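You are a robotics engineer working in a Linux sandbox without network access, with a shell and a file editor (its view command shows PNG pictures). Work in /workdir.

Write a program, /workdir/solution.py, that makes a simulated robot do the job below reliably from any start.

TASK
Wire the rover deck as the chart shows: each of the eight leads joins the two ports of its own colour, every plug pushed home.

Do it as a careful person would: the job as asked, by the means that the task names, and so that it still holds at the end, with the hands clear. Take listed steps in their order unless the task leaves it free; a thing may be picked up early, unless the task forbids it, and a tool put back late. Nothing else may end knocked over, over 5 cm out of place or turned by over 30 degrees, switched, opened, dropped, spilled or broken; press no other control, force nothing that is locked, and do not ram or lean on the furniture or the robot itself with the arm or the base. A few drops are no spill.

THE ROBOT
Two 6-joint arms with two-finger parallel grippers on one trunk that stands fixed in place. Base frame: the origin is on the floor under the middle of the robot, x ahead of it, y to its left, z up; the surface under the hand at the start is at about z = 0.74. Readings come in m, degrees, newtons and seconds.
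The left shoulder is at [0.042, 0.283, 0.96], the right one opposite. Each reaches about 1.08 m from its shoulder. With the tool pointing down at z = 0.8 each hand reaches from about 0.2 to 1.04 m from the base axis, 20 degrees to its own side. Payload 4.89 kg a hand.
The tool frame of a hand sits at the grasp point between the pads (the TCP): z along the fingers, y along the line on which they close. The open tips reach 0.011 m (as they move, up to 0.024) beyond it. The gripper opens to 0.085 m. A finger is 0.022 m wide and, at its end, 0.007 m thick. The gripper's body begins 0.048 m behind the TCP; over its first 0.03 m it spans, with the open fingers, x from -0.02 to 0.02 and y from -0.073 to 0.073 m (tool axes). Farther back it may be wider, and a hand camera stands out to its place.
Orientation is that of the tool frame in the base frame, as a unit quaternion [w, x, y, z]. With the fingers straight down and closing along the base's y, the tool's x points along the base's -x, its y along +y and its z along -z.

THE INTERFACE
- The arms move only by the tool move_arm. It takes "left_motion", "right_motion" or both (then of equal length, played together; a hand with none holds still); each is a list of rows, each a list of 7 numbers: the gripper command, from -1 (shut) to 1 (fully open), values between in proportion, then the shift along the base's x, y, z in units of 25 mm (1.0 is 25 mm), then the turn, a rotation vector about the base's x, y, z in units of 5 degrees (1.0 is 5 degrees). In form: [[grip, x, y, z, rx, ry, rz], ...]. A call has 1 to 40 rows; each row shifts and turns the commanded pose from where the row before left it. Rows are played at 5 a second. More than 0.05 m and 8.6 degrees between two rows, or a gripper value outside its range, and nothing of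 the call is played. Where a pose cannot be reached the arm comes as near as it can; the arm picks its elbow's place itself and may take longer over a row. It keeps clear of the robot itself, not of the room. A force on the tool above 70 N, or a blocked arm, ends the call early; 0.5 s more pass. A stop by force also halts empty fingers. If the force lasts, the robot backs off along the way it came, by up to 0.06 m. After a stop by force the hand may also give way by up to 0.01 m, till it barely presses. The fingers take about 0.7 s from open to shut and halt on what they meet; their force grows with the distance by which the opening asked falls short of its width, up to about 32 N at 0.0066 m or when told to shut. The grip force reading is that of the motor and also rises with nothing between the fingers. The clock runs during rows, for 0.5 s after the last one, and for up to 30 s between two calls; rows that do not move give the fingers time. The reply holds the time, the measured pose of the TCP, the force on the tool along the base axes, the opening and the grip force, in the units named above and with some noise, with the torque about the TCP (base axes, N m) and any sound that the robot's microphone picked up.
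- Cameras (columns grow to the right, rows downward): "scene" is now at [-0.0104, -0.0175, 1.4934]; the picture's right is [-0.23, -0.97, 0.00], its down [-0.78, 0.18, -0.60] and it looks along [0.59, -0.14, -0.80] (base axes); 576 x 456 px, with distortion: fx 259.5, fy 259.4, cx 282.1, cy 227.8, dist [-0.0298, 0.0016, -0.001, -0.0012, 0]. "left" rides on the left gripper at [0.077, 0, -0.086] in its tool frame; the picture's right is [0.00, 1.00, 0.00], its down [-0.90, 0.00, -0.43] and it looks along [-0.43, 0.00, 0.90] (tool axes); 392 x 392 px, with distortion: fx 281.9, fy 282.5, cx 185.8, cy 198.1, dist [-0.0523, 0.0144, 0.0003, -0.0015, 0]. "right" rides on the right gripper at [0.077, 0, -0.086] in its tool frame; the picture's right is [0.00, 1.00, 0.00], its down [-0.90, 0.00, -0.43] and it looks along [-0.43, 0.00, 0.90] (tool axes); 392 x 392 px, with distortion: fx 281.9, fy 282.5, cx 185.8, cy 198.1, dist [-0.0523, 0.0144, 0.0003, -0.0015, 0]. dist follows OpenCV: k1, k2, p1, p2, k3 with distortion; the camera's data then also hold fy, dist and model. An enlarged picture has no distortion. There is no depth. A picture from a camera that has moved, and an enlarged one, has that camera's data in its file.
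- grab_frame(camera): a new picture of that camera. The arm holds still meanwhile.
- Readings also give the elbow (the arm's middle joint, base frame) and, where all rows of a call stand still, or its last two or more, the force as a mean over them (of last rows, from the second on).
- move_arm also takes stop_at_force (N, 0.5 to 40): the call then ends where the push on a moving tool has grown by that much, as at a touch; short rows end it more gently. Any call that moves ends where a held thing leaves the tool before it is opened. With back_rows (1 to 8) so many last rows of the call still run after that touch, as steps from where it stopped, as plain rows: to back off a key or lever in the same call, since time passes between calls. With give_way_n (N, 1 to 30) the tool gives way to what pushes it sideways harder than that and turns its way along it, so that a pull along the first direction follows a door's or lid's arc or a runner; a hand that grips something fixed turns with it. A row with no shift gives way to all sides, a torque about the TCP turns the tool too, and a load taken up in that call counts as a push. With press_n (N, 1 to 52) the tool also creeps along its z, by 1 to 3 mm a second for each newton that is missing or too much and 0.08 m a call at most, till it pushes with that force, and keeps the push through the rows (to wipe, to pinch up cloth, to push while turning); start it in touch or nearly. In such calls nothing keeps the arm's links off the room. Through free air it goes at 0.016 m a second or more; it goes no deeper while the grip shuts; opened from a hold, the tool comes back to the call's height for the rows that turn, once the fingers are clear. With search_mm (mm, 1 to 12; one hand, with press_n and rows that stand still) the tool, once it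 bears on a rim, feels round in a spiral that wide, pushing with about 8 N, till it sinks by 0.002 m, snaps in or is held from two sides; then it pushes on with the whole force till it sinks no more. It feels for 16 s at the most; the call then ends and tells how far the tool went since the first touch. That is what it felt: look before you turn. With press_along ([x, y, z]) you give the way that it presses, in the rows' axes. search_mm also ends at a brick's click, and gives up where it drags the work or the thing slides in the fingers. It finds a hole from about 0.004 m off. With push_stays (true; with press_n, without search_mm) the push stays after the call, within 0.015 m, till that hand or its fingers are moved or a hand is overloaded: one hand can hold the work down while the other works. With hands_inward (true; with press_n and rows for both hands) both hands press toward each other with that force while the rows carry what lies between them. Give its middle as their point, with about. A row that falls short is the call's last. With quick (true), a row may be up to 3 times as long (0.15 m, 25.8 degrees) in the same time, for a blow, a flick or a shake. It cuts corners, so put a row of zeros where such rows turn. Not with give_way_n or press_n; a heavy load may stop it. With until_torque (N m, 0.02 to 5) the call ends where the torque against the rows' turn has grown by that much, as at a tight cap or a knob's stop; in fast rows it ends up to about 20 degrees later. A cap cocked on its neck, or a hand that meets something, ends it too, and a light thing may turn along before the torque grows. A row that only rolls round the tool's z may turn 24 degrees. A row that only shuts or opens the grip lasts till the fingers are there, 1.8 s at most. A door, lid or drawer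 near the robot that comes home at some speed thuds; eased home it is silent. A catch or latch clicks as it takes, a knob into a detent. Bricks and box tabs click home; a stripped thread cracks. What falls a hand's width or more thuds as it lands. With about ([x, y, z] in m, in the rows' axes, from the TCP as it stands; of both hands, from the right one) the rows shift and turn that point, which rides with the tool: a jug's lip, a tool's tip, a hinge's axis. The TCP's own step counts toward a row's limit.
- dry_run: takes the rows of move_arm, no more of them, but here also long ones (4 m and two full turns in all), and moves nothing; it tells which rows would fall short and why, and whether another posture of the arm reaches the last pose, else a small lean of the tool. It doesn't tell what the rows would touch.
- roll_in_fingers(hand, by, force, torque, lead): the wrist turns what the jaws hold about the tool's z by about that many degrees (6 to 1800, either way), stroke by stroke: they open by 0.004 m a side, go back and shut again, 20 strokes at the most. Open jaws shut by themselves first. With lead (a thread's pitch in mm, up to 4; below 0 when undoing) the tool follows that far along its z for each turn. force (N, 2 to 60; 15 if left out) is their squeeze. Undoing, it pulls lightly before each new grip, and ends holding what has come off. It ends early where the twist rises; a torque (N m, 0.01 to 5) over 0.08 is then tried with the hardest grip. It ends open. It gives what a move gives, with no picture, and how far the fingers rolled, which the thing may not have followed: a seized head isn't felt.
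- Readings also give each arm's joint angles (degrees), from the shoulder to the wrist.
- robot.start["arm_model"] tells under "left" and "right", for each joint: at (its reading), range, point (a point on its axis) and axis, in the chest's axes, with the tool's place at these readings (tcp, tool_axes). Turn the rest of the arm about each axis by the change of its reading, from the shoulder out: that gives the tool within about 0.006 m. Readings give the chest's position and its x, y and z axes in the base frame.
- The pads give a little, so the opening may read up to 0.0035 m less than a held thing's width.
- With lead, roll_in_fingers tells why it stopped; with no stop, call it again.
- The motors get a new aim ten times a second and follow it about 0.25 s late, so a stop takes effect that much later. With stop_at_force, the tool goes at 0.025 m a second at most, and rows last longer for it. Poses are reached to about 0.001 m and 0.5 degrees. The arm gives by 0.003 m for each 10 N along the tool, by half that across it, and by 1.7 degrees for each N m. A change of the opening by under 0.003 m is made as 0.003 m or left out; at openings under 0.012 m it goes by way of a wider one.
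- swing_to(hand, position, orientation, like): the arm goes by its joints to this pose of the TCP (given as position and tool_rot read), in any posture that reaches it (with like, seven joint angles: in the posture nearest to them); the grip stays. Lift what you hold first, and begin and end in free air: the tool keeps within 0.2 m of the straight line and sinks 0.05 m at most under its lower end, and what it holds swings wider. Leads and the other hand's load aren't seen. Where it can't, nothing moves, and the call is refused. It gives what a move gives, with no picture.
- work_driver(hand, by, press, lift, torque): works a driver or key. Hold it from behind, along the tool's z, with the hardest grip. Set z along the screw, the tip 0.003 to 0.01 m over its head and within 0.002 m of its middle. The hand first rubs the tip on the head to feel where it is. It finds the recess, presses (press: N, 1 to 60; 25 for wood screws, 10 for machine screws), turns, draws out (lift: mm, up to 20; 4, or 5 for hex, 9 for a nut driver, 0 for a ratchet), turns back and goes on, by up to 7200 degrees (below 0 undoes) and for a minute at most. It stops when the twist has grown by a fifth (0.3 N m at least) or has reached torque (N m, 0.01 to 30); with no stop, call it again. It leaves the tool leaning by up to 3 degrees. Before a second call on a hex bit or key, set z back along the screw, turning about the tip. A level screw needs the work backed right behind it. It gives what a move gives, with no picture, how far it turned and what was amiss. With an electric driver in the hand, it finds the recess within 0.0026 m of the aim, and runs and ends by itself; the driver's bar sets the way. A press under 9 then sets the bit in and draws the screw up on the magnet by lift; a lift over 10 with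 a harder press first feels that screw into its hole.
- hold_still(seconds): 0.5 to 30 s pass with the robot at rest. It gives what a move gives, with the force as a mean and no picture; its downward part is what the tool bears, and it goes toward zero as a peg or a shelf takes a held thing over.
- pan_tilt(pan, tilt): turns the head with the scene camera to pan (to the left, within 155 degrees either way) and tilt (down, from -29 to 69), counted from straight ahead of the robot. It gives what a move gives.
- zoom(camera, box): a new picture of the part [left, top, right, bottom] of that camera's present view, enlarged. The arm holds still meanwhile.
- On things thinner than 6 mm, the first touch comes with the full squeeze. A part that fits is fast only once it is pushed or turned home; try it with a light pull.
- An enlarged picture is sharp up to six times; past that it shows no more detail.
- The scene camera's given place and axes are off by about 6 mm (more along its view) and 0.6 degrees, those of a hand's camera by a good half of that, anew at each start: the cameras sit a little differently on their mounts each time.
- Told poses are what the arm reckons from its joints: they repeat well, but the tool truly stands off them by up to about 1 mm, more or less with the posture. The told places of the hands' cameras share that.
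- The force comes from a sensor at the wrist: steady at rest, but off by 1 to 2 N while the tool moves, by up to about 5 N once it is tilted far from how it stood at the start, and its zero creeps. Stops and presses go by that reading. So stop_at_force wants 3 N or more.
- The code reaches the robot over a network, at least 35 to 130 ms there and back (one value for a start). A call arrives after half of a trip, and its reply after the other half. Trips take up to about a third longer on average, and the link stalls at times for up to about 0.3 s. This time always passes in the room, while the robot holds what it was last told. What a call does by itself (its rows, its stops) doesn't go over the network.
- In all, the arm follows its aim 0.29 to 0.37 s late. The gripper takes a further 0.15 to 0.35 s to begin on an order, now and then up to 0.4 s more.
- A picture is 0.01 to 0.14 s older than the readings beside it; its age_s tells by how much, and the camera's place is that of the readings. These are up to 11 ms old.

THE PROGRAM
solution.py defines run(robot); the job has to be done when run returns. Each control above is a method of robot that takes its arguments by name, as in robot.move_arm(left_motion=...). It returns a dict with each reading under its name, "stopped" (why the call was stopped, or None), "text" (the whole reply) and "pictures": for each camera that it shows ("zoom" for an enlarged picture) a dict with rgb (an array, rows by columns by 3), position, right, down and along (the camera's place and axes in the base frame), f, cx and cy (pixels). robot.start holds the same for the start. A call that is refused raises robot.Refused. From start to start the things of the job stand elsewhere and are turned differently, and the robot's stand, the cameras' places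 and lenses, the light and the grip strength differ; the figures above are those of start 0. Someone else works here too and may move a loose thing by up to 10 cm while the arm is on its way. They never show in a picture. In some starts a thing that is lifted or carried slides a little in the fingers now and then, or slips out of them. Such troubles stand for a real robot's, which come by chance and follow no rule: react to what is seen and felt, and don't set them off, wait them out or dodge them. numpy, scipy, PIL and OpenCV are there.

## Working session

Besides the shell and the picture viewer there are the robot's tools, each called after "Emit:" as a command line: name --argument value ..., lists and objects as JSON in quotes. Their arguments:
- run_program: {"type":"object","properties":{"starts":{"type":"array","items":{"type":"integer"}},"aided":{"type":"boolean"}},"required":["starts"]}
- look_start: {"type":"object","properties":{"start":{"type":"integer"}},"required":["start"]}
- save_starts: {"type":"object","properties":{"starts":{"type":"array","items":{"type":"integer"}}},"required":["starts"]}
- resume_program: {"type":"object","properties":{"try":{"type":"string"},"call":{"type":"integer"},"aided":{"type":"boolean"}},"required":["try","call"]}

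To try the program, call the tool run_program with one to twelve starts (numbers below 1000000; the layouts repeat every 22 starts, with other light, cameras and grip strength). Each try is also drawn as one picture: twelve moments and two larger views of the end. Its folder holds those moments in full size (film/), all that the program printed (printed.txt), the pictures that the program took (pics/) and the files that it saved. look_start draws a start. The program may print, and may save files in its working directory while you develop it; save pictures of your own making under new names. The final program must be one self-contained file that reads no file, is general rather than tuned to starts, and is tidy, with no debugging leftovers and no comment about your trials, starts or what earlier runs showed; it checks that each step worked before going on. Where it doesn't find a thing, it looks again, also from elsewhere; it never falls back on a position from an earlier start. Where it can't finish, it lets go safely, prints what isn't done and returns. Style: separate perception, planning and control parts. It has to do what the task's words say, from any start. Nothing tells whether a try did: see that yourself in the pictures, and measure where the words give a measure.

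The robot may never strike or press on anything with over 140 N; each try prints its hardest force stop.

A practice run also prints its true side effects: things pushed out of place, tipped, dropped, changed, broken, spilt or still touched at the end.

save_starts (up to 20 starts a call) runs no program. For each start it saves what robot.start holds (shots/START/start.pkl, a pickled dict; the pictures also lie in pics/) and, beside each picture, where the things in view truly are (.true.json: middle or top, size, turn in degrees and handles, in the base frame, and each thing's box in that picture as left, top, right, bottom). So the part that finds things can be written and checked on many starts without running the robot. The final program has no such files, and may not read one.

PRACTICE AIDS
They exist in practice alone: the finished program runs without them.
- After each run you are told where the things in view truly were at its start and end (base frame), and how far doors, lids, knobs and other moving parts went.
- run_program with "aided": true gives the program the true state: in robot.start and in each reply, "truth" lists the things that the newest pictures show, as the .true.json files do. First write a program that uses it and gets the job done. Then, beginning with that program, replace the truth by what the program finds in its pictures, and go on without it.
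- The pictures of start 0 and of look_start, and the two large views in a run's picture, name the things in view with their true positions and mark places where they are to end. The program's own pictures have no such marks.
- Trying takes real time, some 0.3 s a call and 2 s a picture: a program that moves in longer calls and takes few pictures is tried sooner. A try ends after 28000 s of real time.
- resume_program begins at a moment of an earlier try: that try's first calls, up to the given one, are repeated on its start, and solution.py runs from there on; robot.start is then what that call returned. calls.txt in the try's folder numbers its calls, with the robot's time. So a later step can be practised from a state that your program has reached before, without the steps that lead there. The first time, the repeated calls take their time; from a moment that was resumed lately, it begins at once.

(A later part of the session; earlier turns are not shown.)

```bash
cd /workdir && cat src/p3_planning.py
```

```text
# ======================================================================================
# Planning
# ======================================================================================

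OUTWARD = {"left": 1.0, "right": -1.0}
FINGERTIP = 24 * MM * Z             # in the tool's frame, with the fingers nearly shut
PAD_HALF = 11 * MM
FULL_OPENING = 0.085
RELEASE = 8 * MM                    # how far the fingers open to let a plug go
LONGEST_ROW = 0.048
BEST_SLANT = 43                     # between the tool and a held plug
TRAIL = 0.175                       # how far from its port a lead's free plug comes to rest
ARCH_TOP = 180                      # of a finished lead, in millimetres over the table


class Posture:
    """How an arm stands with its tool at a pose, while the other arm is parked."""
    UPPER_ARM, FOREARM = 0.425, 0.392

    def __init__(self, side, tool):
        shoulder = np.array([0.06, 0.42 * OUTWARD[side], 0.96])
        other_shoulder = np.array([0.19, -0.39 * OUTWARD[side]])
        wrist = tool.p - 0.242 * tool.axis - shoulder
        radius = np.hypot(*wrist[:2])
        self.plane = heading(wrist) + OUTWARD[side] * np.degrees(np.arcsin(min(1.0, 0.134 / radius)))
        ahead, across, _ = turn(Z, self.plane).T
        link = unit(np.cross(across, tool.axis))
        end = wrist + 0.1 * link - (wrist @ across) * across
        stretch = np.linalg.norm(end)
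        cosine = (self.FOREARM ** 2 + stretch ** 2 - self.UPPER_ARM ** 2) / (
            2 * self.FOREARM * stretch)
        bend = np.degrees(np.arctan2(end @ ahead, end[2]) + np.arccos(np.clip(cosine, -1, 1))
                          + np.arctan2(-link[2], -link @ ahead))
        self.roll = heading(link @ tool.R)
        self.housings = shoulder + np.array([wrist, wrist + 0.1 * link, end])
        self.cramped = bool(stretch < 0.158 or radius < 0.19 or np.linalg.norm(
            self.housings[:, :2] - other_shoulder, axis=1).min() < 0.17)
        self.stretched = bool(stretch > 0.79)
        self.possible = (abs(self.roll) < 171 and bend < 262 and abs(tool.axis @ across) < 0.9
                         and not self.cramped and not self.stretched)


def reachable(side, *tools):
    return all(Posture(side, tool).possible for tool in tools)


def within_stretch(side, tool):
    """The tool pose, moved along x as far as it is too near a shoulder or too far out."""
    for _ in range(150):
        posture = Posture(side, tool)
        if posture.cramped == posture.stretched:
            break
        tool = tool.shifted((posture.cramped - posture.stretched) * 2 * MM * X)
    return tool


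def tool_angles(side, tool):
    """Yaw, lean and side lean of the tool, the yaw counted the way the wrist can get there."""
    yaw, lean, side_lean = Rotation.from_matrix(tool.R @ DOWN).as_euler("ZYX", degrees=True)
    posture = Posture(side, tool)
    wound = posture.plane + posture.roll
    return np.array([wound + wrap(yaw - wound), lean, side_lean])


def tool_axes(yaw, lean=0.0, side_lean=0.0):
    return Rotation.from_euler("ZYX", [yaw, lean, side_lean], degrees=True).as_matrix() @ DOWN


def tool_at(place, axes, point=FINGERTIP):
    """The tool pose with those axes that has a point of its own frame at that place."""
    return Pose(place - axes @ point, axes)


def plan_path(side, poses, stride, turn_stride, easing):
    """Tool poses that take the fingertips straight from pose to pose, in steps as asked.

    Each step is spread over easing steps, which keeps a hanging lead from swinging.
    """
    corners = [np.r_[pose(FINGERTIP), tool_angles(side, pose)] for pose in poses]
    states = [corners[0]] * easing
    for start, goal in zip(corners, corners[1:]):
        yaw, lean, side_lean = np.abs(goal - start)[3:]
        count = max(np.linalg.norm((goal - start)[:3]) / stride,
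                    np.hypot(yaw + side_lean, lean) / turn_stride, 1)
        states += list(np.linspace(start, goal, int(np.ceil(count)) + 1)[1:])
    states += [corners[-1]] * (easing - 1)
    path = [poses[0]]
    for first in range(1, len(states) - easing + 1):
        state = np.mean(states[first:first + easing], 0)
        tool = within_stretch(side, tool_at(state[:3], tool_axes(*state[3:])))
        detour = int(np.linalg.norm(tool.p - path[-1].p) / LONGEST_ROW)
        path += [Pose(place, tool.R) for place in np.linspace(path[-1].p, tool.p, detour + 2)[1:]]
    return path


def viewpoint(mount, target, distance, yaw=0.0, slant=0.0, side_slant=0.0):
    """The tool pose from which the hand's camera looks at a target, slant off the vertical."""
    axes = tool_axes(yaw, 25.5 + slant, side_slant)
    return Pose(target - distance * (axes @ mount.axis) - axes @ mount.p, axes)


def shell(x, y, z, step):
    """Points on the faces of a box, each followed by the area that it stands for."""
    axes = [np.linspace(low, high, int(np.ceil((high - low) / step)) + 1) for low, high in (x, y, z)]
    points = grid(*axes)
    points = points[np.any((points == points.min(0)) | (points == points.max(0)), 1)]
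    return np.c_[points, np.full(len(points), step ** 2)]


def finger_boxes(opening):
    """The pad and the back of the finger on the tool's +y side, as ranges in millimetres."""
    half = opening / 2 / MM
    return [((-11, 11), (half, half + 7), (-14, 24)),
            ((-8, 8), (half + 7, half + 13), (-20, 17.5))]


@lru_cache(maxsize=None)
def hand_surface(opening):
    """Points on the hand and the wrist (tool's frame) and their areas in square centimetres."""
    half = opening / 2 / MM
    one_side = np.concatenate([shell(*box, 2.5) for box in finger_boxes(opening)] + [
        shell((-21, 21), (0, half + 17), (-66, -13), 6),
        shell((-15, 15), (half, half + 25), (-30, -15), 6),
        shell((-15, 15), (half, half + 35), (-45, -25), 7),
        shell((-15, 15), (half, half + 47), (-58, -39), 7),
        shell((-21, 21), (0, half + 59), (-90, -50), 8)])
    drums = [np.c_[ring(radius, 24, z), np.full(24, 100)]
             for radius, levels in ((41, range(-148, -77, 10)), (52, range(-300, -150, 12)))
             for z in levels]
    points = np.concatenate([one_side, one_side * [1, -1, 1, 1], *drums,
                             shell((35, 99), (-17, 17), (-115, -82), 8),
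                             shell((-58, -35), (-25, 25), (-132, -83), 8)])
    return points[:, :3] * MM, points[:, 3] / 100


class Terrain:
    """Heights over the table: of what an arm must not touch, and of what it had better avoid."""
    CORNER = np.array([-400, -700])
    SIZE = np.array([950, 1401])
    HOUSING = np.concatenate([ring(0.068 * np.sin(angle), 14, -0.068 * np.cos(angle))
                              for angle in np.radians([12, 35, 60, 90])])

    def __init__(self, side, deck, seated, litter, margin, misses):
        self.side, self.deck, self.misses = side, deck, misses
        self.floor = np.zeros(self.SIZE, np.float32)
        for *area, top in (PLATE, *MODULES, *CLUTTER, WALL):
            self.raise_to(self.floor, area, top)
        for *area, top in CHARTS:
            slope = CHART_SLOPE * np.arange(area[1] - area[0] + 1)
            self.raise_to(self.floor, area, np.minimum(slope, top)[:, None])
        self.solid = self.floor.copy()
        np.maximum.at(self.solid, self.cells(litter), litter[:, 2] / MM)
        for colour, index in seated:
            x, y, z = PORTS[colour][index]
            for half, height in ((9, 26), (5, 39)):
                self.raise_to(self.solid, (x - half, x + half, y - half, y + half), z + height)
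        self.widened = np.maximum(self.solid, ndimage.maximum_filter(self.floor, 2 * margin + 1))
        self.soft = np.full(self.SIZE, 70, np.float32)
        self.part(self.soft, FREE_TABLE)[:] = 0
        self.soft = np.maximum(self.soft, ndimage.maximum_filter(self.solid, 9))
        for colour in PORTS:
            if {(colour, 0), (colour, 1)} <= set(seated):
                ends = [(np.array(place[:2]) - self.CORNER)[::-1].tolist() for place in PORTS[colour]]
                cv2.line(self.soft, *ends, ARCH_TOP, 30)

    def part(self, heights, area):
        low, high = np.array(area[::2]) - self.CORNER, np.array(area[1::2]) - self.CORNER + 1
        return heights[low[0]:high[0], low[1]:high[1]]

    def raise_to(self, heights, area, top):
        part = self.part(heights, area)
        np.maximum(part, top, out=part, casting="unsafe")

    def cells(self, local):
        cells = np.clip(local[..., :2] / MM - self.CORNER + 0.5, 0, self.SIZE - 1).astype(int)
        return cells[..., 0], cells[..., 1]

    def ground(self, points):
        """The height over the table of what is solid under those points."""
        return self.solid[self.cells(self.deck.inv(points))] * MM

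    def has_room_for(self, plug):
        """Whether a plug can be there at all, rather than in the deck or drawn on the chart."""
        local = self.deck.inv(plug.p)
        x, _, z = local / MM
        return z > self.floor[self.cells(local)] + 1.5 or (x > PLATE[1] and z < 14)

    def landing(self, port, direction):
        """Where a lead's free plug comes to rest when it trails from a port along that heading."""
        return np.r_[(port + TRAIL * toward(direction))[:2], TABLE_Z]

    def crowding(self, tool, opening, wary=True):
        """A cost for the arm's nearness to things: infinite where it touches or does not reach."""
        posture = Posture(self.side, tool)
        if not posture.possible:
            return np.inf
        points, areas = hand_surface(round(opening, 3))
        housings = (self.deck.inv(posture.housings)[:, None] + self.HOUSING).reshape(-1, 3)
        local = np.r_[(self.deck.inv @ tool)(points), housings]
        areas = np.r_[areas, np.full(len(housings), 4.0)]
        cells, heights = self.cells(local), local[:, 2] / MM
        if np.any(heights < (self.widened if wary else self.solid)[cells]):
            return np.inf
        return float(np.sqrt(areas[heights < self.soft[cells]].sum()))

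    def misses_near(self, tool):
        """How often a grasp has failed with the tool at about that pose."""
        return sum(np.linalg.norm(tool(FINGERTIP) - miss(FINGERTIP)) < 8 * MM
                   and angle_between(tool.axis, miss.axis) < 12 for miss in self.misses)

    def clutter_at(self, spot):
        """The mean height, in millimetres, of what stands around a spot."""
        around = np.concatenate([ring(radius * MM, 16) for radius in range(4, 45, 5)])
        return self.ground(spot + around).mean() / MM


def cheapest(options):
    """Of pairs of a cost and a plan, the one that costs least; its plan is None if none works."""
    return min(((cost, plan) for cost, plan in options if np.isfinite(cost)),
               key=lambda option: option[0], default=(np.inf, None))


def grip_span(kind, held):
    return kind.span(held.R[1])


def slant_of(held):
    """The angle from the tool's axis to the held plug's, toward the hand's camera."""
    return np.degrees(np.arctan2(held.axis[0], held.axis[2]))


def held_pose(slant, depth, roll):
    """A plug between the pads, their corners 3 mm short of its face and depth past its axis."""
    axes = turn(Y, slant)
    along, under = axes[:, 2], -axes[:, 0]
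    middle = (((FINGERTIP + PAD_HALF * X) @ along - BODY_HALF + 3 * MM) * along
              + ((FINGERTIP - PAD_HALF * X) @ under - depth) * under)
    return Pose(middle, axes @ turn(Z, roll))


def settled(kind, held, width):
    """A plug's pose between pads that far apart: they mostly turn it to lie flat against them."""
    upright = turn(Y, slant_of(held))
    roll = heading(upright.T @ held.R[:, 0])

    def misfit(angle):
        return (abs(wrap(angle - roll)) / 100 + abs(kind.span(turn(Z, angle)[1]) - width) / MM
                + 0.2 * (angle % 90 > 0))

    angles = range(0, 360, 90) if kind.flat else [*range(0, 360, 45), roll]
    return Pose(held.p, upright @ turn(Z, min(angles, key=misfit)))


def plan_trail(terrain, port, tried):
    """The heading from a port along which the lead's free end is best laid down."""
    outward = OUTWARD[terrain.side]

    def cost(direction):
        spot = terrain.landing(port, direction)
        x, y, _ = terrain.deck.inv(spot) / MM
        if not FREE_TABLE[0] + 45 < x < CHART_FOOT - 60 or y * outward < -50:
            return np.inf
        lane = np.linspace(port, spot, 30)[5:]
        overhead = terrain.soft[terrain.cells(terrain.deck.inv(lane))]
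        return (terrain.clutter_at(spot) + 100 * np.mean(overhead > 80)
                + abs(wrap(direction - 90 * outward)) / 10
                + sum(20 * (abs(wrap(direction - old)) < 15) for old in tried))

    return cheapest((cost(direction), direction) for direction in range(0, 360, 5))[1]


@dataclass(frozen=True, eq=False)
class Target:
    """A port, the heading along which the cable is to leave it, and if its far end is loose."""
    port: np.ndarray
    cable_heading: float
    trailing: bool


def plan_insertion(terrain, kind, held, target):
    """The cost and the tool pose that seat a held plug, the hand leaning away from the cable."""
    def option(yaw):
        tool = Pose(target.port + BODY_HALF * Z, terrain.deck.R @ tool_axes(yaw)) @ held.inv
        cost = terrain.crowding(tool, grip_span(kind, held) + RELEASE, wary=False)
        if np.isinf(cost) or not reachable(terrain.side, tool.shifted(0.03 * Z)):
            return np.inf, None
        from_cable = abs(wrap(heading(-tool.axis) - target.cable_heading))
        return (cost + 8 * ramp(from_cable, 90, 30)
                + (4 if target.trailing else 1) * ramp(from_cable, 180, 90)
                + (Posture(terrain.side, tool).roll / 90) ** 2), tool

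    return cheapest(map(option, range(0, 360, 180 if kind.flat else 15)))


def plan_approach(terrain, held, opening, seat, trail):
    """Tool poses that set a hanging lead's free end down beside the deck and draw it inward.

    The cable keeps some of its bend away from the hand, so the plug is tilted against that.
    """
    way, lean, port = toward(trail), toward(heading(-seat.axis)), seat(held.p)
    runs = np.arange(0.09, 0.135, 0.01)
    run = max(runs[terrain.ground(port + runs[:, None] * way) > 0.02], default=runs[0]) + 0.03
    heights = np.arange(0.03, 0.15, 0.01)

    def option(along, across, swivel):
        tilt = along * way + across * (lean - (lean @ way) * way)
        tool = seat.turned(turn(np.cross(Z, unit(tilt)), np.linalg.norm(tilt)) @ turn(Z, swivel),
                           port)
        low = next((height for height in heights if all(
            np.isfinite(terrain.crowding(tool.shifted(out * way + (height - 0.012) * Z), opening))
            for out in np.arange(0, run / 2, 0.012))), heights[-1])
        poses = [tool.shifted(out * way + height * Z) for out, height in (
            (run + 0.05, 0.15), (run, max(low, 0.09)), (run / 2, low + 0.01), (0.008, low))]
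        possible = np.isfinite(sum(terrain.crowding(pose, opening) for pose in poses))
        return (abs(swivel) / 3 - along - across / 2 + low / 0.004 if possible else np.inf), poses

    return cheapest(option(*choice)
                    for choice in product((30, 20, 10, 0), (18, 0), (0, -30, 30, -45, 45)))[1]


@dataclass(frozen=True)
class Grasp:
    tool: Pose
    held: Pose
    opening: float

    @property
    def up(self):
        """The steepest way up that keeps what lies between the pads clear of them."""
        across = self.tool.R[:, 1]
        return unit(Z - (Z @ across) * across)

    def backed_off(self, distance):
        """The tool on its way in: from above, or along its axis where the cable is above."""
        forward = (self.tool @ self.held).axis
        return self.tool.shifted(distance * max(self.up, -self.tool.axis, key=forward.dot))

    def crowding(self, terrain):
        """The terrain's cost for the grasp, infinite where its way in is not free."""
        cost = terrain.crowding(self.tool, self.opening)
        free = np.isfinite(cost) and all(
            np.isfinite(terrain.crowding(self.backed_off(distance), self.opening))
            for distance in (0.012, 0.03, 0.06))
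        return cost + 6 * terrain.misses_near(self.tool) if free else np.inf


def plan_grasp(terrain, kind, plug, target):
    """The cost and the grasp by which a plug is best taken to be put into a port."""
    @lru_cache(maxsize=None)
    def seating_cost(slant, face):
        return min(plan_insertion(terrain, kind, held_pose(slant, 6 * MM, face), target)[0], 99)

    def option(face, skew, slant, depth, gap):
        held = held_pose(slant, depth * MM, face + skew)
        grasp = Grasp(plug @ held.inv, held, grip_span(kind, held) + 2 * gap * MM)
        steepness = -grasp.tool.axis[2]
        cost = grasp.crowding(terrain) if steepness > 0.5 else np.inf
        if np.isinf(cost):
            return cost, None
        sitting = face % 180 * kind.flat
        later = (0.7 * seating_cost(slant + 3 + sag // 2, sitting)
                 + 0.3 * min(seating_cost(slant + 3 + sag, sitting), 30)
                 - min(seating_cost(BEST_SLANT, 0), 15))
        return (cost + later + abs(slant + sag / 2 - BEST_SLANT) / 8
                + abs(skew) / (2 if kind.flat else 4) + abs(depth - 7) / 4 + 2 * max(3 - depth, 0)
                + 12 / gap ** 2 + 2 * (1 - steepness)), grasp

    sag = int(np.clip(angle_between(plug.axis, Z) - 90, 0, 16))   # under the hand, before it shuts
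    if kind.flat:   # the pads square it only against its broad faces
        rolls = [(0, 0), (180, 0), *product((90, 270), (0, -8, 8))]
    else:
        rolls = product((0, 90, 180, 270), (0, -15, 15, -30, 30))
    depths = (8, kind.thickness / 2 / MM - 1.2, 1.5)
    return cheapest(option(*roll, *choice) for roll in rolls
                    for choice in product(range(30, 61, 5), depths, (6, 4, 2.5)))


def plan_pinch(terrain, kind, plug, cable):
    """The cost and the grasp, from above and on any part, by which a plug can just be moved."""
    def option(part, width, yaw, lean, side_lean, gap):
        axes = tool_axes(heading(part.axis) + yaw, lean, side_lean)
        width = width or kind.span(plug.R.T @ axes[:, 1])
        opening = width + 2 * gap * MM
        tool = tool_at(part.p + 6 * MM * axes[:, 2], axes)
        rise = max(TABLE_Z + 1 * MM - tool(hand_surface(round(opening, 3))[0])[:, 2].min(), 0)
        tool = tool.shifted(rise / tool.axis[2] * tool.axis)
        upper_tip = tool(FINGERTIP)[2] + abs(axes[2, 1]) * width / 2
        if upper_tip > part.p[2] + min(width, kind.thickness) / 2 - 2.5 * MM:
            return np.inf, None
        grasp = Grasp(tool, tool.inv @ plug, opening)
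        return (grasp.crowding(terrain) + np.linalg.norm(part.p - plug.p) / (8 * MM)
                + abs(lean) / 20 + abs(side_lean) / 8 + (rise / (3 * MM)) ** 2 + 8 / gap ** 2
                + (Posture(terrain.side, tool).roll / 120) ** 2), grasp

    places = [(0, None), (-9, None)]
    if abs(plug.axis[2]) < 0.4:
        places += [(9, None), (18, None), (-18, None), (25, kind.pin_width),
                   (-25, 2 * kind.sleeve_radii[0])]
    parts = [(plug.shifted(along * MM * plug.axis), width) for along, width in places]
    parts += [(pose, 2 * CABLE_RADIUS) for pose in cable]
    return cheapest(option(*part, *choice) for part in parts for choice in product(
        (0, 180), (0, -20, 20), (0, -10, 10, -20, 20), (5, 3, 1.8)))


def plan_drag(terrain, kind, pinch):
    """The cost and the level shift that take a pinched plug to where it can be grasped."""
    plug = pinch.tool @ pinch.held
    held = held_pose(BEST_SLANT, 2 * MM, 0)
    tool = Pose(plug.p, lying(heading(plug.axis))) @ held.inv

    def cost(shift):
        x, y, _ = terrain.deck.inv(plug.p + shift) / MM
        way = [pinch.tool.shifted(share * shift + 4 * MM * Z) for share in np.arange(1, 7) / 6]
        if (not FREE_TABLE[0] + 15 < x < CHART_FOOT - 30 or abs(y) > FREE_TABLE[3] - 50
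                or any(np.isinf(terrain.crowding(pose, pinch.opening)) for pose in way)):
            return np.inf
        return (min(terrain.crowding(tool.shifted(shift), kind.width + 0.03), 30) / 2
                + sum(terrain.clutter_at(plug(back * Z) + shift) for back in (0, -0.04, -0.08))
                + 20 * np.linalg.norm(shift) - 8 * (shift @ plug.axis) - abs(y) / 100)

    shifts = [length * toward(direction)
              for length in (0.05, 0.07, 0.1) for direction in range(0, 360, 15)]
    return cheapest((cost(shift), shift) for shift in shifts)


def plan_clearing(terrain, kind, plug, cable, anchored):
    """The cost, and the pinch and the drag (None: it is lifted) that get a plug into the open."""
    cost, pinch = plan_pinch(terrain, kind, plug, [] if anchored else cable)
    if pinch is None or anchored or plug.p[2] > TABLE_Z + 15 * MM:
        return cost + 6 * (not anchored), (pinch, None)
    drag_cost, shift = plan_drag(terrain, kind, pinch)
    by_cable = np.linalg.norm(pinch.held.p - FINGERTIP) > 0.03
    return cost + min(drag_cost, 10), (pinch, shift if drag_cost < 8 or by_cable else None)


def plan_laying(terrain, kind, held, opening, lanes):
    """Tool poses that lay a held plug down, pin first, at the end of the best of some lanes.

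    A lane is the pair of places where the plug starts to sink and where it is to lie.
    """
    def option(start, end, swivel, pitch):
        direction = heading(end - start) + swivel
        lean = np.clip(90 - pitch - abs(slant_of(held)), 0, 50) * np.sign(slant_of(held))
        axes = tool_axes(direction - 180 * (slant_of(held) > 0), lean)
        tool = tool_at(end, axes, held.p)
        points = np.r_[tool(hand_surface(round(opening, 3))[0]),
                       (tool @ held)(np.concatenate(plug_parts(kind)))]
        tool = tool.shifted((np.max(TABLE_Z + terrain.ground(points) - points[:, 2]) + 0.006) * Z)
        poses = tool_at(start, axes, held.p), tool.shifted(0.03 * Z), tool
        return (sum(terrain.crowding(pose, opening, wary=False) for pose in poses)
                + np.mean([terrain.clutter_at(spot) for spot in np.linspace(start, end, 8)])
                + terrain.clutter_at(end) + abs(swivel) / 20 + pitch / 20), poses

    return cheapest(option(*lane, swivel, pitch) for lane in lanes
                    for swivel in (0, -45, 45, -90, 90) for pitch in (10, 45))[1]


def plan_view(terrain, mount, target, distance, slant, side_slant):
    """A free tool pose from which the hand's camera sees a target about as asked, or None."""
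    poses = (viewpoint(mount, target, distance + farther, 0, slant + more, side_slant)
             for more in (0, -10, 10, -20, 20, -30) for farther in (0, 0.05))
    return next((pose for pose in poses if np.isfinite(terrain.crowding(pose, FULL_OPENING))), None)


def plan_showing(terrain, held, opening, spots, cable_heading, eye):
    """Tool poses that show the held plug's side to the camera at eye, the best first."""
    options = []
    for spot, yaw, side_lean in product(spots, range(0, 360, 15), (-35, -22, 22, 35)):
        tool = tool_at(spot, tool_axes(yaw, 0, side_lean), held.p)
        off_side = 90 - abs(angle_between(eye - spot, tool.R[:, 1]) - 90)
        if off_side < 35:
            options.append((terrain.crowding(tool, opening) + off_side / 8
                            + abs(wrap(yaw - cable_heading)) / 20, tool))
    return [tool for cost, tool in sorted(options, key=lambda o: o[0]) if np.isfinite(cost)]


def plan_withdrawal(side, tool):
    """Tool poses that draw the fingers back from what they have let go, and right the hand."""
    yaw, lean, side_lean = tool_angles(side, tool)
    return [tool_at(tool(FINGERTIP - back * Z) + up * Z, tool_axes(yaw, share * lean, side_lean))
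            for back, up, share in ((0.05, 0, 0.75), (0.07, 0.05, 0.5))]


def plan_round(side, deck, anchor, start, goal):
    """Tool poses, nearly upright, that lead the fingertips round the front of a seated plug."""
    ends = [deck.inv(pose(FINGERTIP)) - deck.inv(anchor) for pose in (start, goal)]
    first, last = (np.array([heading(end) % 360, np.hypot(*end[:2]), end[2],
                             tool_angles(side, pose)[0]]) for end, pose in zip(ends, (start, goal)))
    if abs(last[0] - first[0]) > 225:
        last[0] = first[0] + wrap(last[0] - first[0])
    count = int(abs(last[0] - first[0]) / 40) + 1
    poses = []
    for share in np.arange(1, count) / count:
        direction, radius, height, yaw = first + share * (last - first)
        poses.append(tool_at(anchor + radius * deck.R @ toward(direction) + height * Z,
                             tool_axes(yaw, -10)))
    return poses + [goal]
```

```bash
cd /workdir && cat src/p4_control.py src/dev.py final.py
```

```text
# ======================================================================================
# Control
# ======================================================================================

ROWS_PER_SECOND = 5
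STILL = np.zeros(6)
TRAVEL_Z = TABLE_Z + 0.21


class Trouble(Exception):
    """A step did not work."""


class Camera:
    """One of the robot's cameras, with what has been learnt about its mount and its colours."""

    def __init__(self, robot, name):
        self.robot, self.name = robot, name
        self.whole = View(robot.grab_frame(camera=name)["pictures"][name])
        self.mount_error = np.zeros(6)
        self.gains = np.ones(3)

    def view(self, box=None):
        height, width = self.whole.raw.shape[:2]
        box = [0, 0, width, height] if box is None else [int(round(edge)) for edge in box]
        return self.corrected(self.robot.zoom(camera=self.name, box=box)["pictures"]["zoom"])

    def corrected(self, picture):
        return View(picture, self.mount_error, self.gains)

    def close_view(self, local_point, radius):
        """An enlarged view of what lies within radius of a point in the camera's frame."""
        size = np.array(self.whole.raw.shape[1::-1])
        depth = max(local_point[2], 0.03)
        half = np.clip(radius * self.whole.f / depth, size.min() / 12, size.min() / 2)
        middle = np.clip(self.whole.centre + self.whole.f * local_point[:2] / depth,
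                         half, size - half)
        return self.view(np.r_[middle - half, middle + half])


class Arm:
    """One arm with its gripper and its camera."""

    def __init__(self, robot, side):
        self.robot, self.side = robot, side
        self.reading = robot.hold_still(seconds=0.5)
        self.camera = Camera(robot, side)
        self.mount = self.pose.inv @ self.camera.whole.told
        self.opening = FULL_OPENING
        self.sounds = ""
        self.deck = None                # the deck's pose as this arm reckons it

    @property
    def pose(self):
        w, x, y, z = self.reading[f"{self.side}_tool_rot"]
        return Pose(np.array(self.reading[f"{self.side}_position"], float),
                    Rotation.from_quat([x, y, z, w]).as_matrix())

    @property
    def width(self):
        return self.reading[f"{self.side}_gripper_width"]

    @property
    def holding(self):
        return self.opening == 0 and self.width > 2 * MM

    @property
    def force(self):
        return np.array(self.reading[f"{self.side}_wrist_force"], float)

    def look_at(self, point, radius):
        eye = (self.pose @ self.mount).nudged(self.camera.mount_error)
        return self.camera.close_view(eye.inv(point), radius)

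    def tool_in(self, view):
        """Where the tool stood when that view was taken."""
        return view.told @ self.mount.inv

    def play(self, steps, **options):
        """Plays steps (shift, rotation vector in degrees); returns why it stopped, or None."""
        grip = float(np.clip(2 * self.opening / FULL_OPENING - 1, -1, 1))
        rows = [[grip, *map(float, step[:3] / 0.025), *map(float, step[3:] / 5)] for step in steps]
        for first in range(0, len(rows), 40):
            try:
                self.reading = self.robot.move_arm(
                    **{f"{self.side}_motion": rows[first:first + 40]}, **options)
            except self.robot.Refused as refusal:
                raise Trouble(f"a move was refused: {refusal}") from refusal
            self.sounds += str(self.reading.get("heard") or "")
            trace_move(self, len(rows), options)
            if self.reading["stopped"]:
                break
        return self.reading["stopped"]

    def move(self, *goals, speed=0.2, turn_speed=40.0, easing=1, settle=0, **options):
        """Goes through the goals; returns why it stopped early, or None."""
        poses = plan_path(self.side, [self.pose, *goals], speed / ROWS_PER_SECOND,
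                          turn_speed / ROWS_PER_SECOND, easing)
        steps = [np.r_[b.p - a.p, np.degrees(Rotation.from_matrix(b.R @ a.R.T).as_rotvec())]
                 for a, b in zip(poses, poses[1:])]
        return self.play(steps + [STILL] * settle, **options)

    def go(self, *goals, **options):
        """Goes through free air and checks that the hand got there with what it held."""
        was_holding = self.holding
        stopped = self.move(*goals, **options)
        if was_holding and not self.holding:
            raise Trouble("the lead slipped out of the fingers")
        if stopped or np.linalg.norm(self.pose.p - within_stretch(self.side, goals[-1]).p) > 0.01:
            raise Trouble(f"the {self.side} hand did not arrive: {stopped or 'out of reach'}")

    def travel(self, *goals, **options):
        """Goes to the goals by way of a height that clears everything on the table."""
        ends = [self.pose, goals[0]]
        lifts = [TRAVEL_Z - pose(FINGERTIP)[2] for pose in ends]
        self.go(*[pose.shifted(lift * Z) for pose, lift in zip(ends, lifts) if lift > 0.01],
                *goals, **options)

    def press(self, point, force, rows, rocking=(0, 0, 0), **options):
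        """Pushes straight down with a point of the tool's frame.

        Meanwhile the tool rocks once about that point, by a rotation vector to either side.
        """
        turns = np.outer(np.diff(np.sin(np.linspace(0, 2 * np.pi, rows + 1))), rocking)
        self.play(np.c_[np.zeros((rows, 3)), turns], press_n=force, press_along=[0, 0, -1],
                  about=(self.pose.R @ point).tolist(), **options)

    def heard(self, sound):
        """Whether the microphone has picked that sound up since the last time of asking."""
        found = sound in self.sounds
        self.sounds = self.sounds.replace(sound, "")
        return found

    def grip(self, opening):
        self.opening = opening
        self.play([STILL] * 2)


import pickle, time
np.set_printoptions(precision=2, suppress=True, linewidth=200)
_LOG = open('log.txt', 'w'); _SAVED = {}; _T0 = time.time(); _N = [0]
def trace(*a):
    print('[%d]' % _N[0], *[round(float(v), 3) if isinstance(v, (float, np.floating)) else v for v in a], file=_LOG, flush=True)
def trace_move(arm, n, options):
    r = arm.reading
    extra = [v for k, v in r.items() if k == 'heard' or 'went' in k]
    trace('   mv', arm.side[0], r['t'], n, (arm.pose.p / MM).round(1), tool_angles(arm.side, arm.pose).round(0), 'F', arm.force, 'w', round(arm.width / MM, 1), ''.join(k[0] for k in options), extra or '', (r['stopped'] or '').replace('stopped in ', '').replace('the force on the tool changed by as much as was asked', 'FORCE').split('; the comm')[0][:110])
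def keep(name, view, **more):
    pic = dict(view.picture); pic['rgb'] = np.asarray(pic['rgb'])
    _SAVED['%03d_%s' % (_N[0], name)] = dict(pic, pose=(view.pose.p, view.pose.R), gains=view.rgb.sum((0, 1)) / view.raw.sum((0, 1)), **{k: ((v.p, v.R) if isinstance(v, Pose) else v) for k, v in more.items()})
def dump():
    trace('real time', time.time() - _T0, 'cpu', time.process_time()); pickle.dump(_SAVED, open('saved.pkl', 'wb'))
class Counted:
    def __init__(s, r): s._r = r; s.start = r.start; s.Refused = r.Refused
    def __getattr__(s, k):
        def f(**kw):
            _N[0] += 1
            return getattr(s._r, k)(**kw)
        return f
def plug_str(pose, deck):
    l = deck.inv @ pose
    return '%s yaw %.0f pitch %.0f roll %.0f' % ((l.p / MM).round(1), heading(l.axis), -np.degrees(np.arcsin(l.axis[2])), np.degrees(np.arctan2(l.R[2, 1], l.R[2, 0])))
def held_str(h):
    r = turn(Y, -slant_of(h)) @ h.R
    return 'c(%.1f,%.1f) a%.0f r%.0f' % (h.p[0] / MM, h.p[2] / MM, slant_of(h), heading(r[:, 0]))

def truth(job, colour):
    if 'truth' not in job.robot.start: return
    r = job.robot.grab_frame(camera='scene'); t = r.get('truth'); t = t['things'] if isinstance(t, dict) else t
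    trace('truth', [((job.deck.inv(np.array(e['centre'])) / MM).round().astype(int).tolist(), e.get('tilt')) for e in t if e['name'] == colour + ' plug'])

def final_truth(job):
    if 'truth' not in job.robot.start: return
    r = job.robot.grab_frame(camera='scene'); t = r.get('truth'); t = t['things'] if isinstance(t, dict) else t
    out = []
    for colour, index in ALL_PORTS:
        want = job.port(colour, index); want[2] = TABLE_Z + (PORTS[colour][index][2] + 14) * MM
        ds = [np.array(e['centre']) - want for e in t if e['name'] == colour + ' plug']
        d = min(ds, key=np.linalg.norm) if ds else np.ones(3)
        out.append('%.0f/%.0f' % (np.hypot(*d[:2]) / MM, d[2] / MM))
    trace('FINAL', *out)

def trace_gap(name, arm, tip, seat):
    lean = toward(heading(-seat.axis)); B = np.array([lean, np.cross(Z, lean), Z])
    trace('gap', name, (B @ (arm.pose(tip) - seat(tip)) / MM).round(1), arm.sounds)
import re
s=''.join(open('/workdir/src/'+p).read() for p in ('p1_model.py','p2_perception.py','p3_planning.py','p4_control.py','p5_job.py'))
out=[l for l in s.split('\n') if not re.match(r'\s*(trace\(|trace_move\(|trace_gap\(|keep\(|for view in views: keep\(|finally: dump\(\))',l)]
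s='\n'.join(out).replace('Counted(robot)','robot').rstrip()+'\n'
compile(s,'solution.py','exec')
assert not re.search(r'trace|keep\(|dump|truth',s)
open('/workdir/final_solution.py','w').write(s)
print(len(out),'lines; longest',max(map(len,out)))
```

```bash
cd /workdir && cat src/p5_job.py
```

```text
# ======================================================================================
# The job
# ======================================================================================

ROUNDS = 3
TRIES_PER_ROUND = 7                 # for one lead
HANG_HEIGHT = 0.27                  # of a held plug whose lead hangs clear of the table
CARRY_HEIGHT = 0.125                # of a held plug whose lead is plugged in at its other end
DOUBTFUL, SURE = 0.42, 0.6          # qualities of a plug's fit
EASY_GRASP, HARD_GRASP = 6, 12      # costs
RESTING, TOUCHING, PUSHING = 3, 7, 26   # newtons
LEAST_MARGIN = 2                    # between the hand and the deck, in millimetres
NO_LITTER = np.zeros((0, 3))


class Job:
    def __init__(self, robot):
        self.robot = robot
        self.scene = Camera(robot, "scene")
        self.arms = {side: Arm(robot, side) for side in OUTWARD}
        self.arm = None
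        self.rough_deck = self.overview = None
        self.seated = {}                # for each filled port, the grasp that filled it
        self.held = None                # the pose of the plug in the working hand
        self.litter = NO_LITTER
        self.trails = {colour: [] for colour in PORTS}
        self.margin = LEAST_MARGIN
        self.misses = []                # tool poses of the grasps that failed on the present lead

    @property
    def deck(self):
        return self.arm.deck

    def terrain(self):
        return Terrain(self.arm.side, self.deck, self.seated, self.litter, self.margin, self.misses)

    def port(self, colour, index):
        return self.deck(port_place(colour, index))

    def open_ports(self, colour):
        return [index for index in (0, 1) if (colour, index) not in self.seated]

    def anchor(self, colour):
        """The port that holds one end of a lead, or None."""
        held = [index for index in (0, 1) if (colour, index) in self.seated]
        return self.port(colour, held[0]) if held else None

    def target(self, colour):
        """Where the lead's next plug goes."""
        anchor, port = self.anchor(colour), self.port(colour, self.open_ports(colour)[0])
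        if anchor is not None:
            return Target(port, heading(anchor - port), False)
        trail = plan_trail(self.terrain(), port, self.trails[colour])
        return Target(port, trail, True)

    # ---- finding things ----

    def park(self, arm):
        """Takes an arm out to its side, clear of the table and of the head's view."""
        ahead, aside = (Pose(np.array([x, y * OUTWARD[arm.side], z]), DOWN)
                        for x, y, z in ((0.44, 0.42, 1.08), (0.28, 0.74, 1.12)))
        if np.linalg.norm(arm.pose.p - aside.p) > 0.01:
            arm.opening = FULL_OPENING
            arm.travel(ahead, aside)

    def find_deck(self):
        for arm in self.arms.values():
            self.park(arm)
        table = grid(np.arange(0.35, 0.8, 0.02), np.arange(-0.45, 0.4, 0.02), [TABLE_Z])
        for gaze in (None, (0, 52), (-25, 48), (25, 48)):
            if gaze:
                self.robot.pan_tilt(pan=gaze[0], tilt=gaze[1])
                self.scene = Camera(self.robot, "scene")
            self.scene.gains = grey_gains(self.scene.whole, table)
            self.rough_deck, share = search_deck(self.scene.view())
            trace("deck", self.rough_deck.p / MM, share)
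            if share > 0.35:
                middle = self.scene.whole.told.inv(self.rough_deck(DECK_MIDDLE))
                self.overview = self.scene.close_view(middle, 0.2)
                keep("scene", self.overview)
                return
        raise Trouble("the deck is not in view")

    def calibrate(self, arm):
        """Learns where the deck is for this arm and how the arm's camera sits."""
        outward = OUTWARD[arm.side]
        target = self.rough_deck(DECK_MIDDLE + 0.03 * outward * Y)
        pictures = []
        for yaw, slant in ((60 * outward, -5), (0, -25), (-65 * outward, -15)):
            arm.travel(viewpoint(arm.mount, target, 0.32, yaw, slant), settle=1)
            pictures.append(arm.camera.view().picture)
        arm.camera.gains = grey_gains(View(pictures[1]), table_around(self.rough_deck))
        views = [arm.camera.corrected(picture) for picture in pictures]
        keep("cal", views[1])
        fit = fit_deck(views, self.rough_deck, 4 * MM, 30 * MM)
        if fit is None:
            raise Trouble("the deck's ports do not show from the hand")
        arm.deck, arm.camera.mount_error = fit

    def use(self, side):
        """Makes that arm the working one, with the other out of its way."""
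        arm = self.arms[side]
        if arm is self.arm and arm.deck:
            return
        if self.arm:
            self.park(self.arm)
        self.arm = arm
        if arm.deck is None:
            self.calibrate(arm)
        fit = fit_deck([self.overview], arm.deck, 6 * MM, 0.01 * MM)
        if fit:
            self.scene.mount_error = fit[1]

    def views_of(self, target, distance, radius, slants):
        """Close views of a target, one for each pair of slants, from poses within reach."""
        arm, terrain, views = self.arm, self.terrain(), []
        for slant, side_slant in slants:
            pose = plan_view(terrain, arm.mount, target, distance, slant, side_slant)
            if pose is not None:
                arm.travel(pose, settle=1)
                views.append(arm.look_at(target, radius))
        return views

    def litter_in(self, views, colour, centre, radius):
        others = [other for other in PORTS if other != colour and self.open_ports(other)]
        return find_litter(views, self.deck, others, centre, radius)

    def inspect(self, colour, near):
        """Looks closely at a place; returns the pose of the lead's plug there and its quality."""
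        kind, outward = KINDS[colour], OUTWARD[self.arm.side]
        known = lookalikes(self.deck, colour, self.seated)
        self.arm.opening = FULL_OPENING
        views = self.views_of(near, 0.33, 0.05,
                              ((0, 10 * outward), (-24, -4 * outward), (0, -16 * outward)))
        plug, quality = locate_plug(
            kind, near, [PlugEvidence(view, colour, near, known) for view in views])
        trace("located", colour, plug and plug_str(plug, self.deck), quality)
        for view in views: keep("close%d" % views.index(view), view, plug=plug, colour=colour, near=near, seated=set(self.seated), deck=self.deck)
        if quality < DOUBTFUL or not self.terrain().has_room_for(plug):
            return None, 0.0
        far = self.litter[np.abs(self.litter - self.deck.inv(plug.p))[:, :2].max(1) > 0.035]
        self.litter = np.r_[far, self.litter_in(views, colour, plug.p, 0.035)]
        if lies_flat(kind, plug):
            plug = Pose(np.r_[plug.p[:2], self.deck.p[2] + kind.thickness / 2],
                        lying(heading(plug.axis)))
        return plug, quality

    def loose_plugs(self, colour):
        """Yields the lead's loose plugs, each with its cable, looking at ever more places."""
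        kind, anchor, outward = KINDS[colour], self.anchor(colour), OUTWARD[self.arm.side]
        known = lookalikes(self.deck, colour, self.seated)
        if anchor is None:
            areas = [(self.deck([x, y * outward, 0]), 0.25)
                     for x, y in ((0.1, 0.28), (0.08, 0.05), (0.2, 0.42), (0.1, -0.25))]
        else:
            areas = [(self.terrain().landing(anchor, trail) + 0.015 * Z, 0.13)
                     for trail in self.trails[colour][-1:]] + [(anchor, 0.25)]
        seen, doubtful = [], []
        self.arm.opening = FULL_OPENING
        for centre, radius in areas:
            views = self.views_of(centre, 0.36, radius, ((-3, -9 * outward), (-3, 9 * outward)))
            if len(views) < 2:
                continue
            for view in views: keep("wide%d" % views.index(view), view, colour=colour, near=centre, seated=set(self.seated), deck=self.deck)
            self.litter = self.litter_in(views, colour, centre, radius)
            evidences = [PlugEvidence(view, colour, centre, known) for view in views]
            guesses = [guess for guess in spot_plugs(kind, centre, evidences, 12)
                       if anchor is None or np.linalg.norm(guess.p - anchor) < CABLE_LENGTH + 0.03]
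            terrain = self.terrain()
            guesses.sort(key=lambda guess: not terrain.has_room_for(guess))
            best = sorted(guesses[:2], key=lambda guess: guess.axis[0] * (anchor is None))
            for guess in best + guesses[2:4]:
                if any(np.linalg.norm(guess.p - plug.p) < 15 * MM for plug in seen):
                    continue
                plug, quality = self.inspect(colour, guess.p)
                if quality > SURE:
                    seen.append(plug)
                    yield plug, follow_cable(plug, evidences)
                    if len(seen) == len(self.open_ports(colour)):
                        return
                elif plug is not None:
                    doubtful.append((quality, plug, follow_cable(plug, evidences)))
            if seen:
                return
        if doubtful:
            yield max(doubtful, key=lambda entry: entry[0])[1:]

    def measure_held(self, colour):
        """Shows the held plug to the head's camera and learns how it sits in the fingers."""
        arm, kind, anchor, held = self.arm, KINDS[colour], self.anchor(colour), self.held
        if anchor is None:
            outward = OUTWARD[arm.side]
            spots = [self.deck([x, 0.2 * outward, HANG_HEIGHT]) for x in (0.05, 0.12)]
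            cable_heading = 90 * outward
        else:
            away = heading(arm.pose(held.p) - anchor)
            spots = [np.r_[(anchor + 0.1 * toward(away + more))[:2], TABLE_Z + CARRY_HEIGHT + 0.01]
                     for more in (0, -25, 25)]
            cable_heading = away + 180
        eye = self.scene.whole.told.nudged(self.scene.mount_error)
        poses = plan_showing(self.terrain(), held, arm.width, spots, cable_heading, eye.p)
        best = -np.inf
        for pose in poses[:7:3]:
            arm.go(pose, speed=0.12, easing=4 if anchor is None else 1, settle=2)
            own = arm.look_at(arm.pose(held.p), 0.036)
            tool = arm.tool_in(own)
            side = self.scene.close_view(eye.inv(tool(held.p)), 0.04)
            near_side = np.array([1, np.sign(tool.inv(eye.p)[1]), 1])
            finger = [tool(grid(*[(low - 2, high + 2) for low, high in box]) * near_side * MM)
                      for box in finger_boxes(arm.width)]
            found, support = fit_held(kind, held, tool, PlugEvidence(own, colour, tool(held.p)),
                                      PlugEvidence(side, colour, tool(held.p), finger))
            trace("measured", held_str(held), "->", held_str(found), "[0.0 %.1f]" % support)
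            keep("mown", own, plug=tool @ found, colour=colour, tool=tool, held=held, width=arm.width)
            keep("mside", side, plug=tool @ found, colour=colour, tool=tool, held=held, width=arm.width)
            if support > best and colour_of(tool @ found, own) == colour:
                best, self.held = support, found
            if best > 13:
                break
        if best < 6:
            raise Trouble("the plug does not show in the fingers")

    def look_over(self):
        """Looks at the whole deck and takes note of ports that have lost their plugs."""
        self.park(self.arm)
        view = self.scene.close_view(self.scene.whole.told.inv(self.deck(DECK_MIDDLE)), 0.19)
        keep("end", view, deck=self.deck, seated={k: ((g.tool @ g.held).p, (g.tool @ g.held).R) for k, g in self.seated.items()})
        trace("cover", " ".join("%d%s" % (100 * plug_presence(view, p[0], self.port(*p)), "+" * (p in self.seated)) for p in ALL_PORTS))
        popped = self.arm.heard("pop")
        unseen = [port for port in self.seated
                  if plug_presence(view, port[0], self.port(*port)) < (0.42 if popped else 0.25)]
        bare = [port for port in unseen if socket_shows(view, self.port(*port))]
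        for port in unseen if popped and not bare else bare:
            trace("EMPTY", port)
            del self.seated[port]

    # ---- handling a plug ----

    def take(self, kind, grasp, widths):
        """Shuts the fingers on a lead and checks that what they hold is that wide."""
        arm = self.arm
        arm.opening = grasp.opening
        arm.travel(grasp.backed_off(0.06), grasp.backed_off(0.03))
        arm.move(grasp.tool, speed=0.025, stop_at_force=6, settle=1)
        if np.linalg.norm(arm.pose.p - grasp.tool.p) > 4 * MM:
            self.margin += 1
            trouble = "the fingers met something above the plug"
        else:
            arm.grip(0)
            if widths[0] < arm.width < widths[1]:
                self.held = settled(kind, grasp.held, arm.width)
                return
            arm.grip(grasp.opening)
            trouble = "the fingers did not shut on what they were to take"
        self.misses.append(grasp.tool)
        arm.move(grasp.backed_off(0.06), speed=0.1)
        raise Trouble(trouble)

    def raised(self, colour, tool):
        """The tool pose moved up or down to the height at which the held plug is carried."""
        height = HANG_HEIGHT if self.anchor(colour) is None else CARRY_HEIGHT
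        return tool.shifted((TABLE_Z + height - tool(self.held.p)[2]) * Z)

    def lift(self, colour, grasp):
        """Lifts the gripped plug clear of the table and the deck."""
        arm, anchor = self.arm, self.anchor(colour)
        plug = grasp.tool @ grasp.held
        if anchor is None:
            x = self.deck.inv(plug.p - 0.12 * plug.axis)[0]
            spot = self.deck([np.clip(x, 0.06, 0.13), 0.25 * OUTWARD[arm.side], 0])
        else:
            spot = anchor + 0.1 * toward(heading(plug.p - anchor))
        on_table = plug.p[2] < TABLE_Z + PLATE[-1] * MM
        first = grasp.tool.shifted(0.06 * grasp.up) if on_table else self.raised(colour, grasp.tool)
        arm.go(first, self.raised(colour, grasp.tool.shifted(spot - plug.p)), speed=0.12)

    def bring_over(self, colour, seat, target):
        """Carries the held plug to just above its port."""
        arm, held = self.arm, self.held
        if target.trailing:
            poses = plan_approach(self.terrain(), held, arm.width, seat, target.cable_heading)
            if poses is None:
                raise Trouble("there is no way to the port")
            trace("approach", [(self.deck.inv(pose(held.p)) / MM).round().tolist() for pose in poses])
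            arm.go(self.raised(colour, poses[0]), poses[0], speed=0.1, easing=4)
            arm.go(*poses[1:], speed=0.05)
        else:
            arm.go(*plan_round(arm.side, self.deck, self.anchor(colour), arm.pose,
                               self.raised(colour, seat)), speed=0.12)
        arm.go(seat.shifted((KINDS[colour].pin_length + 15 * MM) * Z), speed=0.05, turn_speed=25)

    def push_home(self, colour, seat):
        """Pushes the held plug into its port; returns whether it snapped in and sank all the way.

        The cable tips the pin toward the hand, so the aim is set ahead. A pin that still bears
        on the rim feels for the socket, and one that sticks in the mouth is rocked.
        """
        arm, kind, held = self.arm, KINDS[colour], self.held
        tip, mouth = held(kind.tip), kind.pin_length - 2.5 * MM

        def gap():
            return (arm.pose(tip) - seat(tip))[2]

        arm.heard("snap")
        for ahead, searching in ((0.7 * MM, False), (2.5 * MM, False), (0, True)):
            aim = ahead * toward(heading(seat.axis)) + (kind.pin_length + 4 * MM) * Z
            arm.move(seat.shifted(aim), speed=0.025, settle=1)
            arm.press(tip, TOUCHING, 6)
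            trace_gap("touch" if ahead == 0.7 * MM else "again", arm, tip, seat)
            first_gap = gap()
            if searching:
                arm.press(tip, PUSHING, 2, search_mm=5)
            else:
                arm.press(tip, PUSHING, 6)
            trace_gap("search" if searching else "plain", arm, tip, seat)
            if "snap" in arm.sounds or gap() < mouth:
                break
            keep("stuck", arm.look_at(seat(self.held.p), 0.036), plug=arm.pose @ self.held, colour=colour)
            arm.press(tip, RESTING, 5)
        for axis in (seat.R[:, 1], Z):
            if "snap" not in arm.sounds and gap() < mouth:
                arm.press(tip, PUSHING, 18, rocking=5 * axis)
                trace_gap("rock", arm, tip, seat)
        snapped = arm.heard("snap")
        blocked = gap() > 2.3 * MM and first_gap - gap() < 5 * MM
        arm.press(tip, RESTING, 5)
        trace_gap("rest %s %s" % (snapped, blocked), arm, tip, seat)
        if snapped and not blocked:
            return True
        arm.move(arm.pose.shifted(0.025 * Z), speed=0.025)
        if snapped:
            arm.heard("pop")
        arm.go(self.raised(colour, arm.pose), speed=0.1)
        return False

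    def let_go(self):
        arm = self.arm
        arm.grip(min(arm.width + RELEASE, FULL_OPENING))
        arm.move(*plan_withdrawal(arm.side, arm.pose), speed=0.1)

    def put_down(self, colour):
        """Lays the held plug on a free part of the table."""
        arm, anchor, terrain = self.arm, self.anchor(colour), self.terrain()
        trace("put_down")
        if anchor is None:
            lanes = [self.deck([[0.2, y, 0.24], [-0.03, y, 0]])
                     for y in np.arange(0.24, 0.35, 0.02) * OUTWARD[arm.side]]
        else:
            direction = plan_trail(terrain, anchor, ())
            self.trails[colour].append(direction)
            foot = np.r_[anchor[:2], TABLE_Z]
            lanes = [(foot + 0.1 * toward(way) + CARRY_HEIGHT * Z,
                      terrain.landing(anchor, way) - short * toward(way))
                     for way in direction + np.array([0, -20, 20]) for short in (0, 0.015)]
        poses = plan_laying(terrain, KINDS[colour], self.held, arm.width + RELEASE, lanes)
        if poses is None:
            raise Trouble("there is no room to lay the plug down")
        if anchor is None:
            way = [self.raised(colour, poses[0]), poses[0]]
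        else:
            way = plan_round(arm.side, self.deck, anchor, self.raised(colour, arm.pose), poses[0])
        arm.go(self.raised(colour, arm.pose), *way, poses[1], speed=0.1)
        arm.move(poses[2], speed=0.025, stop_at_force=5)
        self.let_go()

    # ---- a lead ----

    def make_room(self, colour, pinch, shift):
        """Moves a plug to a freer place: by a shift over the table, or else through the air."""
        trace("pinch", held_str(pinch.held), round(pinch.opening / MM), tool_angles(self.arm.side, pinch.tool).round().tolist(), shift if shift is None else shift / MM)
        self.take(KINDS[colour], pinch, (1 * MM, pinch.opening))
        if shift is None:
            self.lift(colour, pinch)
            self.put_down(colour)
        else:
            self.arm.move(pinch.tool.shifted(4 * MM * Z), pinch.tool.shifted(shift + 4 * MM * Z),
                          speed=0.025, stop_at_force=8)
            self.let_go()

    def choose_grasp(self, colour):
        """The best grasp of a loose plug of the lead, or None; makes room for it if need be."""
        kind, anchored = KINDS[colour], self.anchor(colour) is not None
        for bearable in (HARD_GRASP, 1.5 * HARD_GRASP, 2 * HARD_GRASP, np.inf):
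            ends, grasps = [], []
            for end in self.loose_plugs(colour):
                ends.append(end)
                grasps.append(plan_grasp(self.terrain(), kind, end[0], self.target(colour)))
                trace("grasp", grasps[-1][0], grasps[-1][1] and (held_str(grasps[-1][1].held), round(grasps[-1][1].opening / MM), tool_angles(self.arm.side, grasps[-1][1].tool).round().tolist()), "cable", len(end[1]))
                if grasps[-1][0] < EASY_GRASP:
                    break
            cost, grasp = cheapest(grasps)
            if cost <= bearable:
                return grasp
            clearing_cost, clearing = cheapest(
                plan_clearing(self.terrain(), kind, *end, anchored) for end in ends)
            if cost <= bearable + clearing_cost:
                return grasp
            self.make_room(colour, *clearing)

    def pick_up(self, colour):
        """Takes a loose plug of the lead or, if that cannot be done, pulls its seated plug."""
        arm, kind, port = self.arm, KINDS[colour], None
        grasp = self.choose_grasp(colour)
        if grasp is None and self.anchor(colour) is not None:
            port = (colour, 1 - self.open_ports(colour)[0])
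            self.look_over()
            grasp = self.seated.get(port)
            trace("UNPLUG", port)
        if grasp is None:
            raise Trouble("no plug of the lead can be taken")
        widest = max(kind.width, grip_span(kind, grasp.held)) + 3.5 * MM
        self.take(kind, grasp, (kind.thickness - 2 * MM, widest))
        if port is not None:
            arm.move(grasp.tool.shifted(0.03 * Z), speed=0.025)
            if not arm.heard("pop"):
                self.let_go()
                raise Trouble("the seated plug does not come out")
            del self.seated[port]
        self.lift(colour, grasp)

    def plug_in(self, colour):
        """Takes a plug of the lead and seats it in the next of the lead's ports."""
        arm, kind = self.arm, KINDS[colour]
        trace("==== PLUG", colour, self.open_ports(colour), arm.reading["t"])
        self.pick_up(colour)
        target, terrain = self.target(colour), self.terrain()
        for _ in range(3):
            self.measure_held(colour)
            seat = plan_insertion(terrain, kind, self.held, target)[1]
            trace("insertion", "cable", round(target.cable_heading), "lean", seat and round(heading(-seat.axis)))
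            if seat is None:
                raise Trouble("the plug sits badly in the fingers")
            self.bring_over(colour, seat, target)
            if self.push_home(colour, seat):
                self.seated[colour, self.open_ports(colour)[0]] = Grasp(
                    seat, self.held, arm.width + RELEASE)
                if target.trailing:
                    self.trails[colour].append(target.cable_heading)
                self.let_go()
                return
        raise Trouble("the plug does not go in")

    def recover(self, colour):
        """Gets the hand free, empty and more upright after a step has gone wrong."""
        arm = self.arm
        if arm.pose(FINGERTIP)[2] < TABLE_Z + CARRY_HEIGHT - 0.02:
            arm.move(arm.pose.shifted(0.02 * Z), speed=0.025, stop_at_force=20)
        if arm.holding:
            with suppress(Trouble):
                self.put_down(colour)
                return
        if arm.holding:
            sink = arm.pose(FINGERTIP)[2] - TABLE_Z
            arm.move(arm.pose.shifted(-sink * Z), speed=0.025, stop_at_force=4)
        self.let_go()

    def wire(self, colour):
        """Plugs in what is still loose of a lead."""
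        self.margin, self.misses = LEAST_MARGIN, []
        for _ in range(TRIES_PER_ROUND):
            if not self.open_ports(colour):
                return
            try:
                self.use("left" if PORTS[colour][0][1] > 0 else "right")
                if "pop" in self.arm.sounds:
                    self.look_over()
                self.plug_in(colour)
                if not self.open_ports(colour):
                    self.look_over()
            except Trouble as trouble:
                trace("TROUBLE", colour, trouble)
                print(f"The {colour} lead: {trouble}.")
                self.recover(colour)

    def work(self):
        self.find_deck()
        for _ in range(ROUNDS):
            for colour in PORTS:
                self.wire(colour)
        self.park(self.arm)


def run(robot):
    job = Job(Counted(robot))
    try:
        job.work()
    except Trouble as trouble:
        print(f"Stopped: {trouble}.")
    finally: dump()
    loose = [f"{colour} ({len(job.open_ports(colour))} of 2 plugs not home)"
             for colour in PORTS if job.open_ports(colour)]
    print("Not done: " + ", ".join(loose) if loose else "All eight leads are plugged in.")
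```

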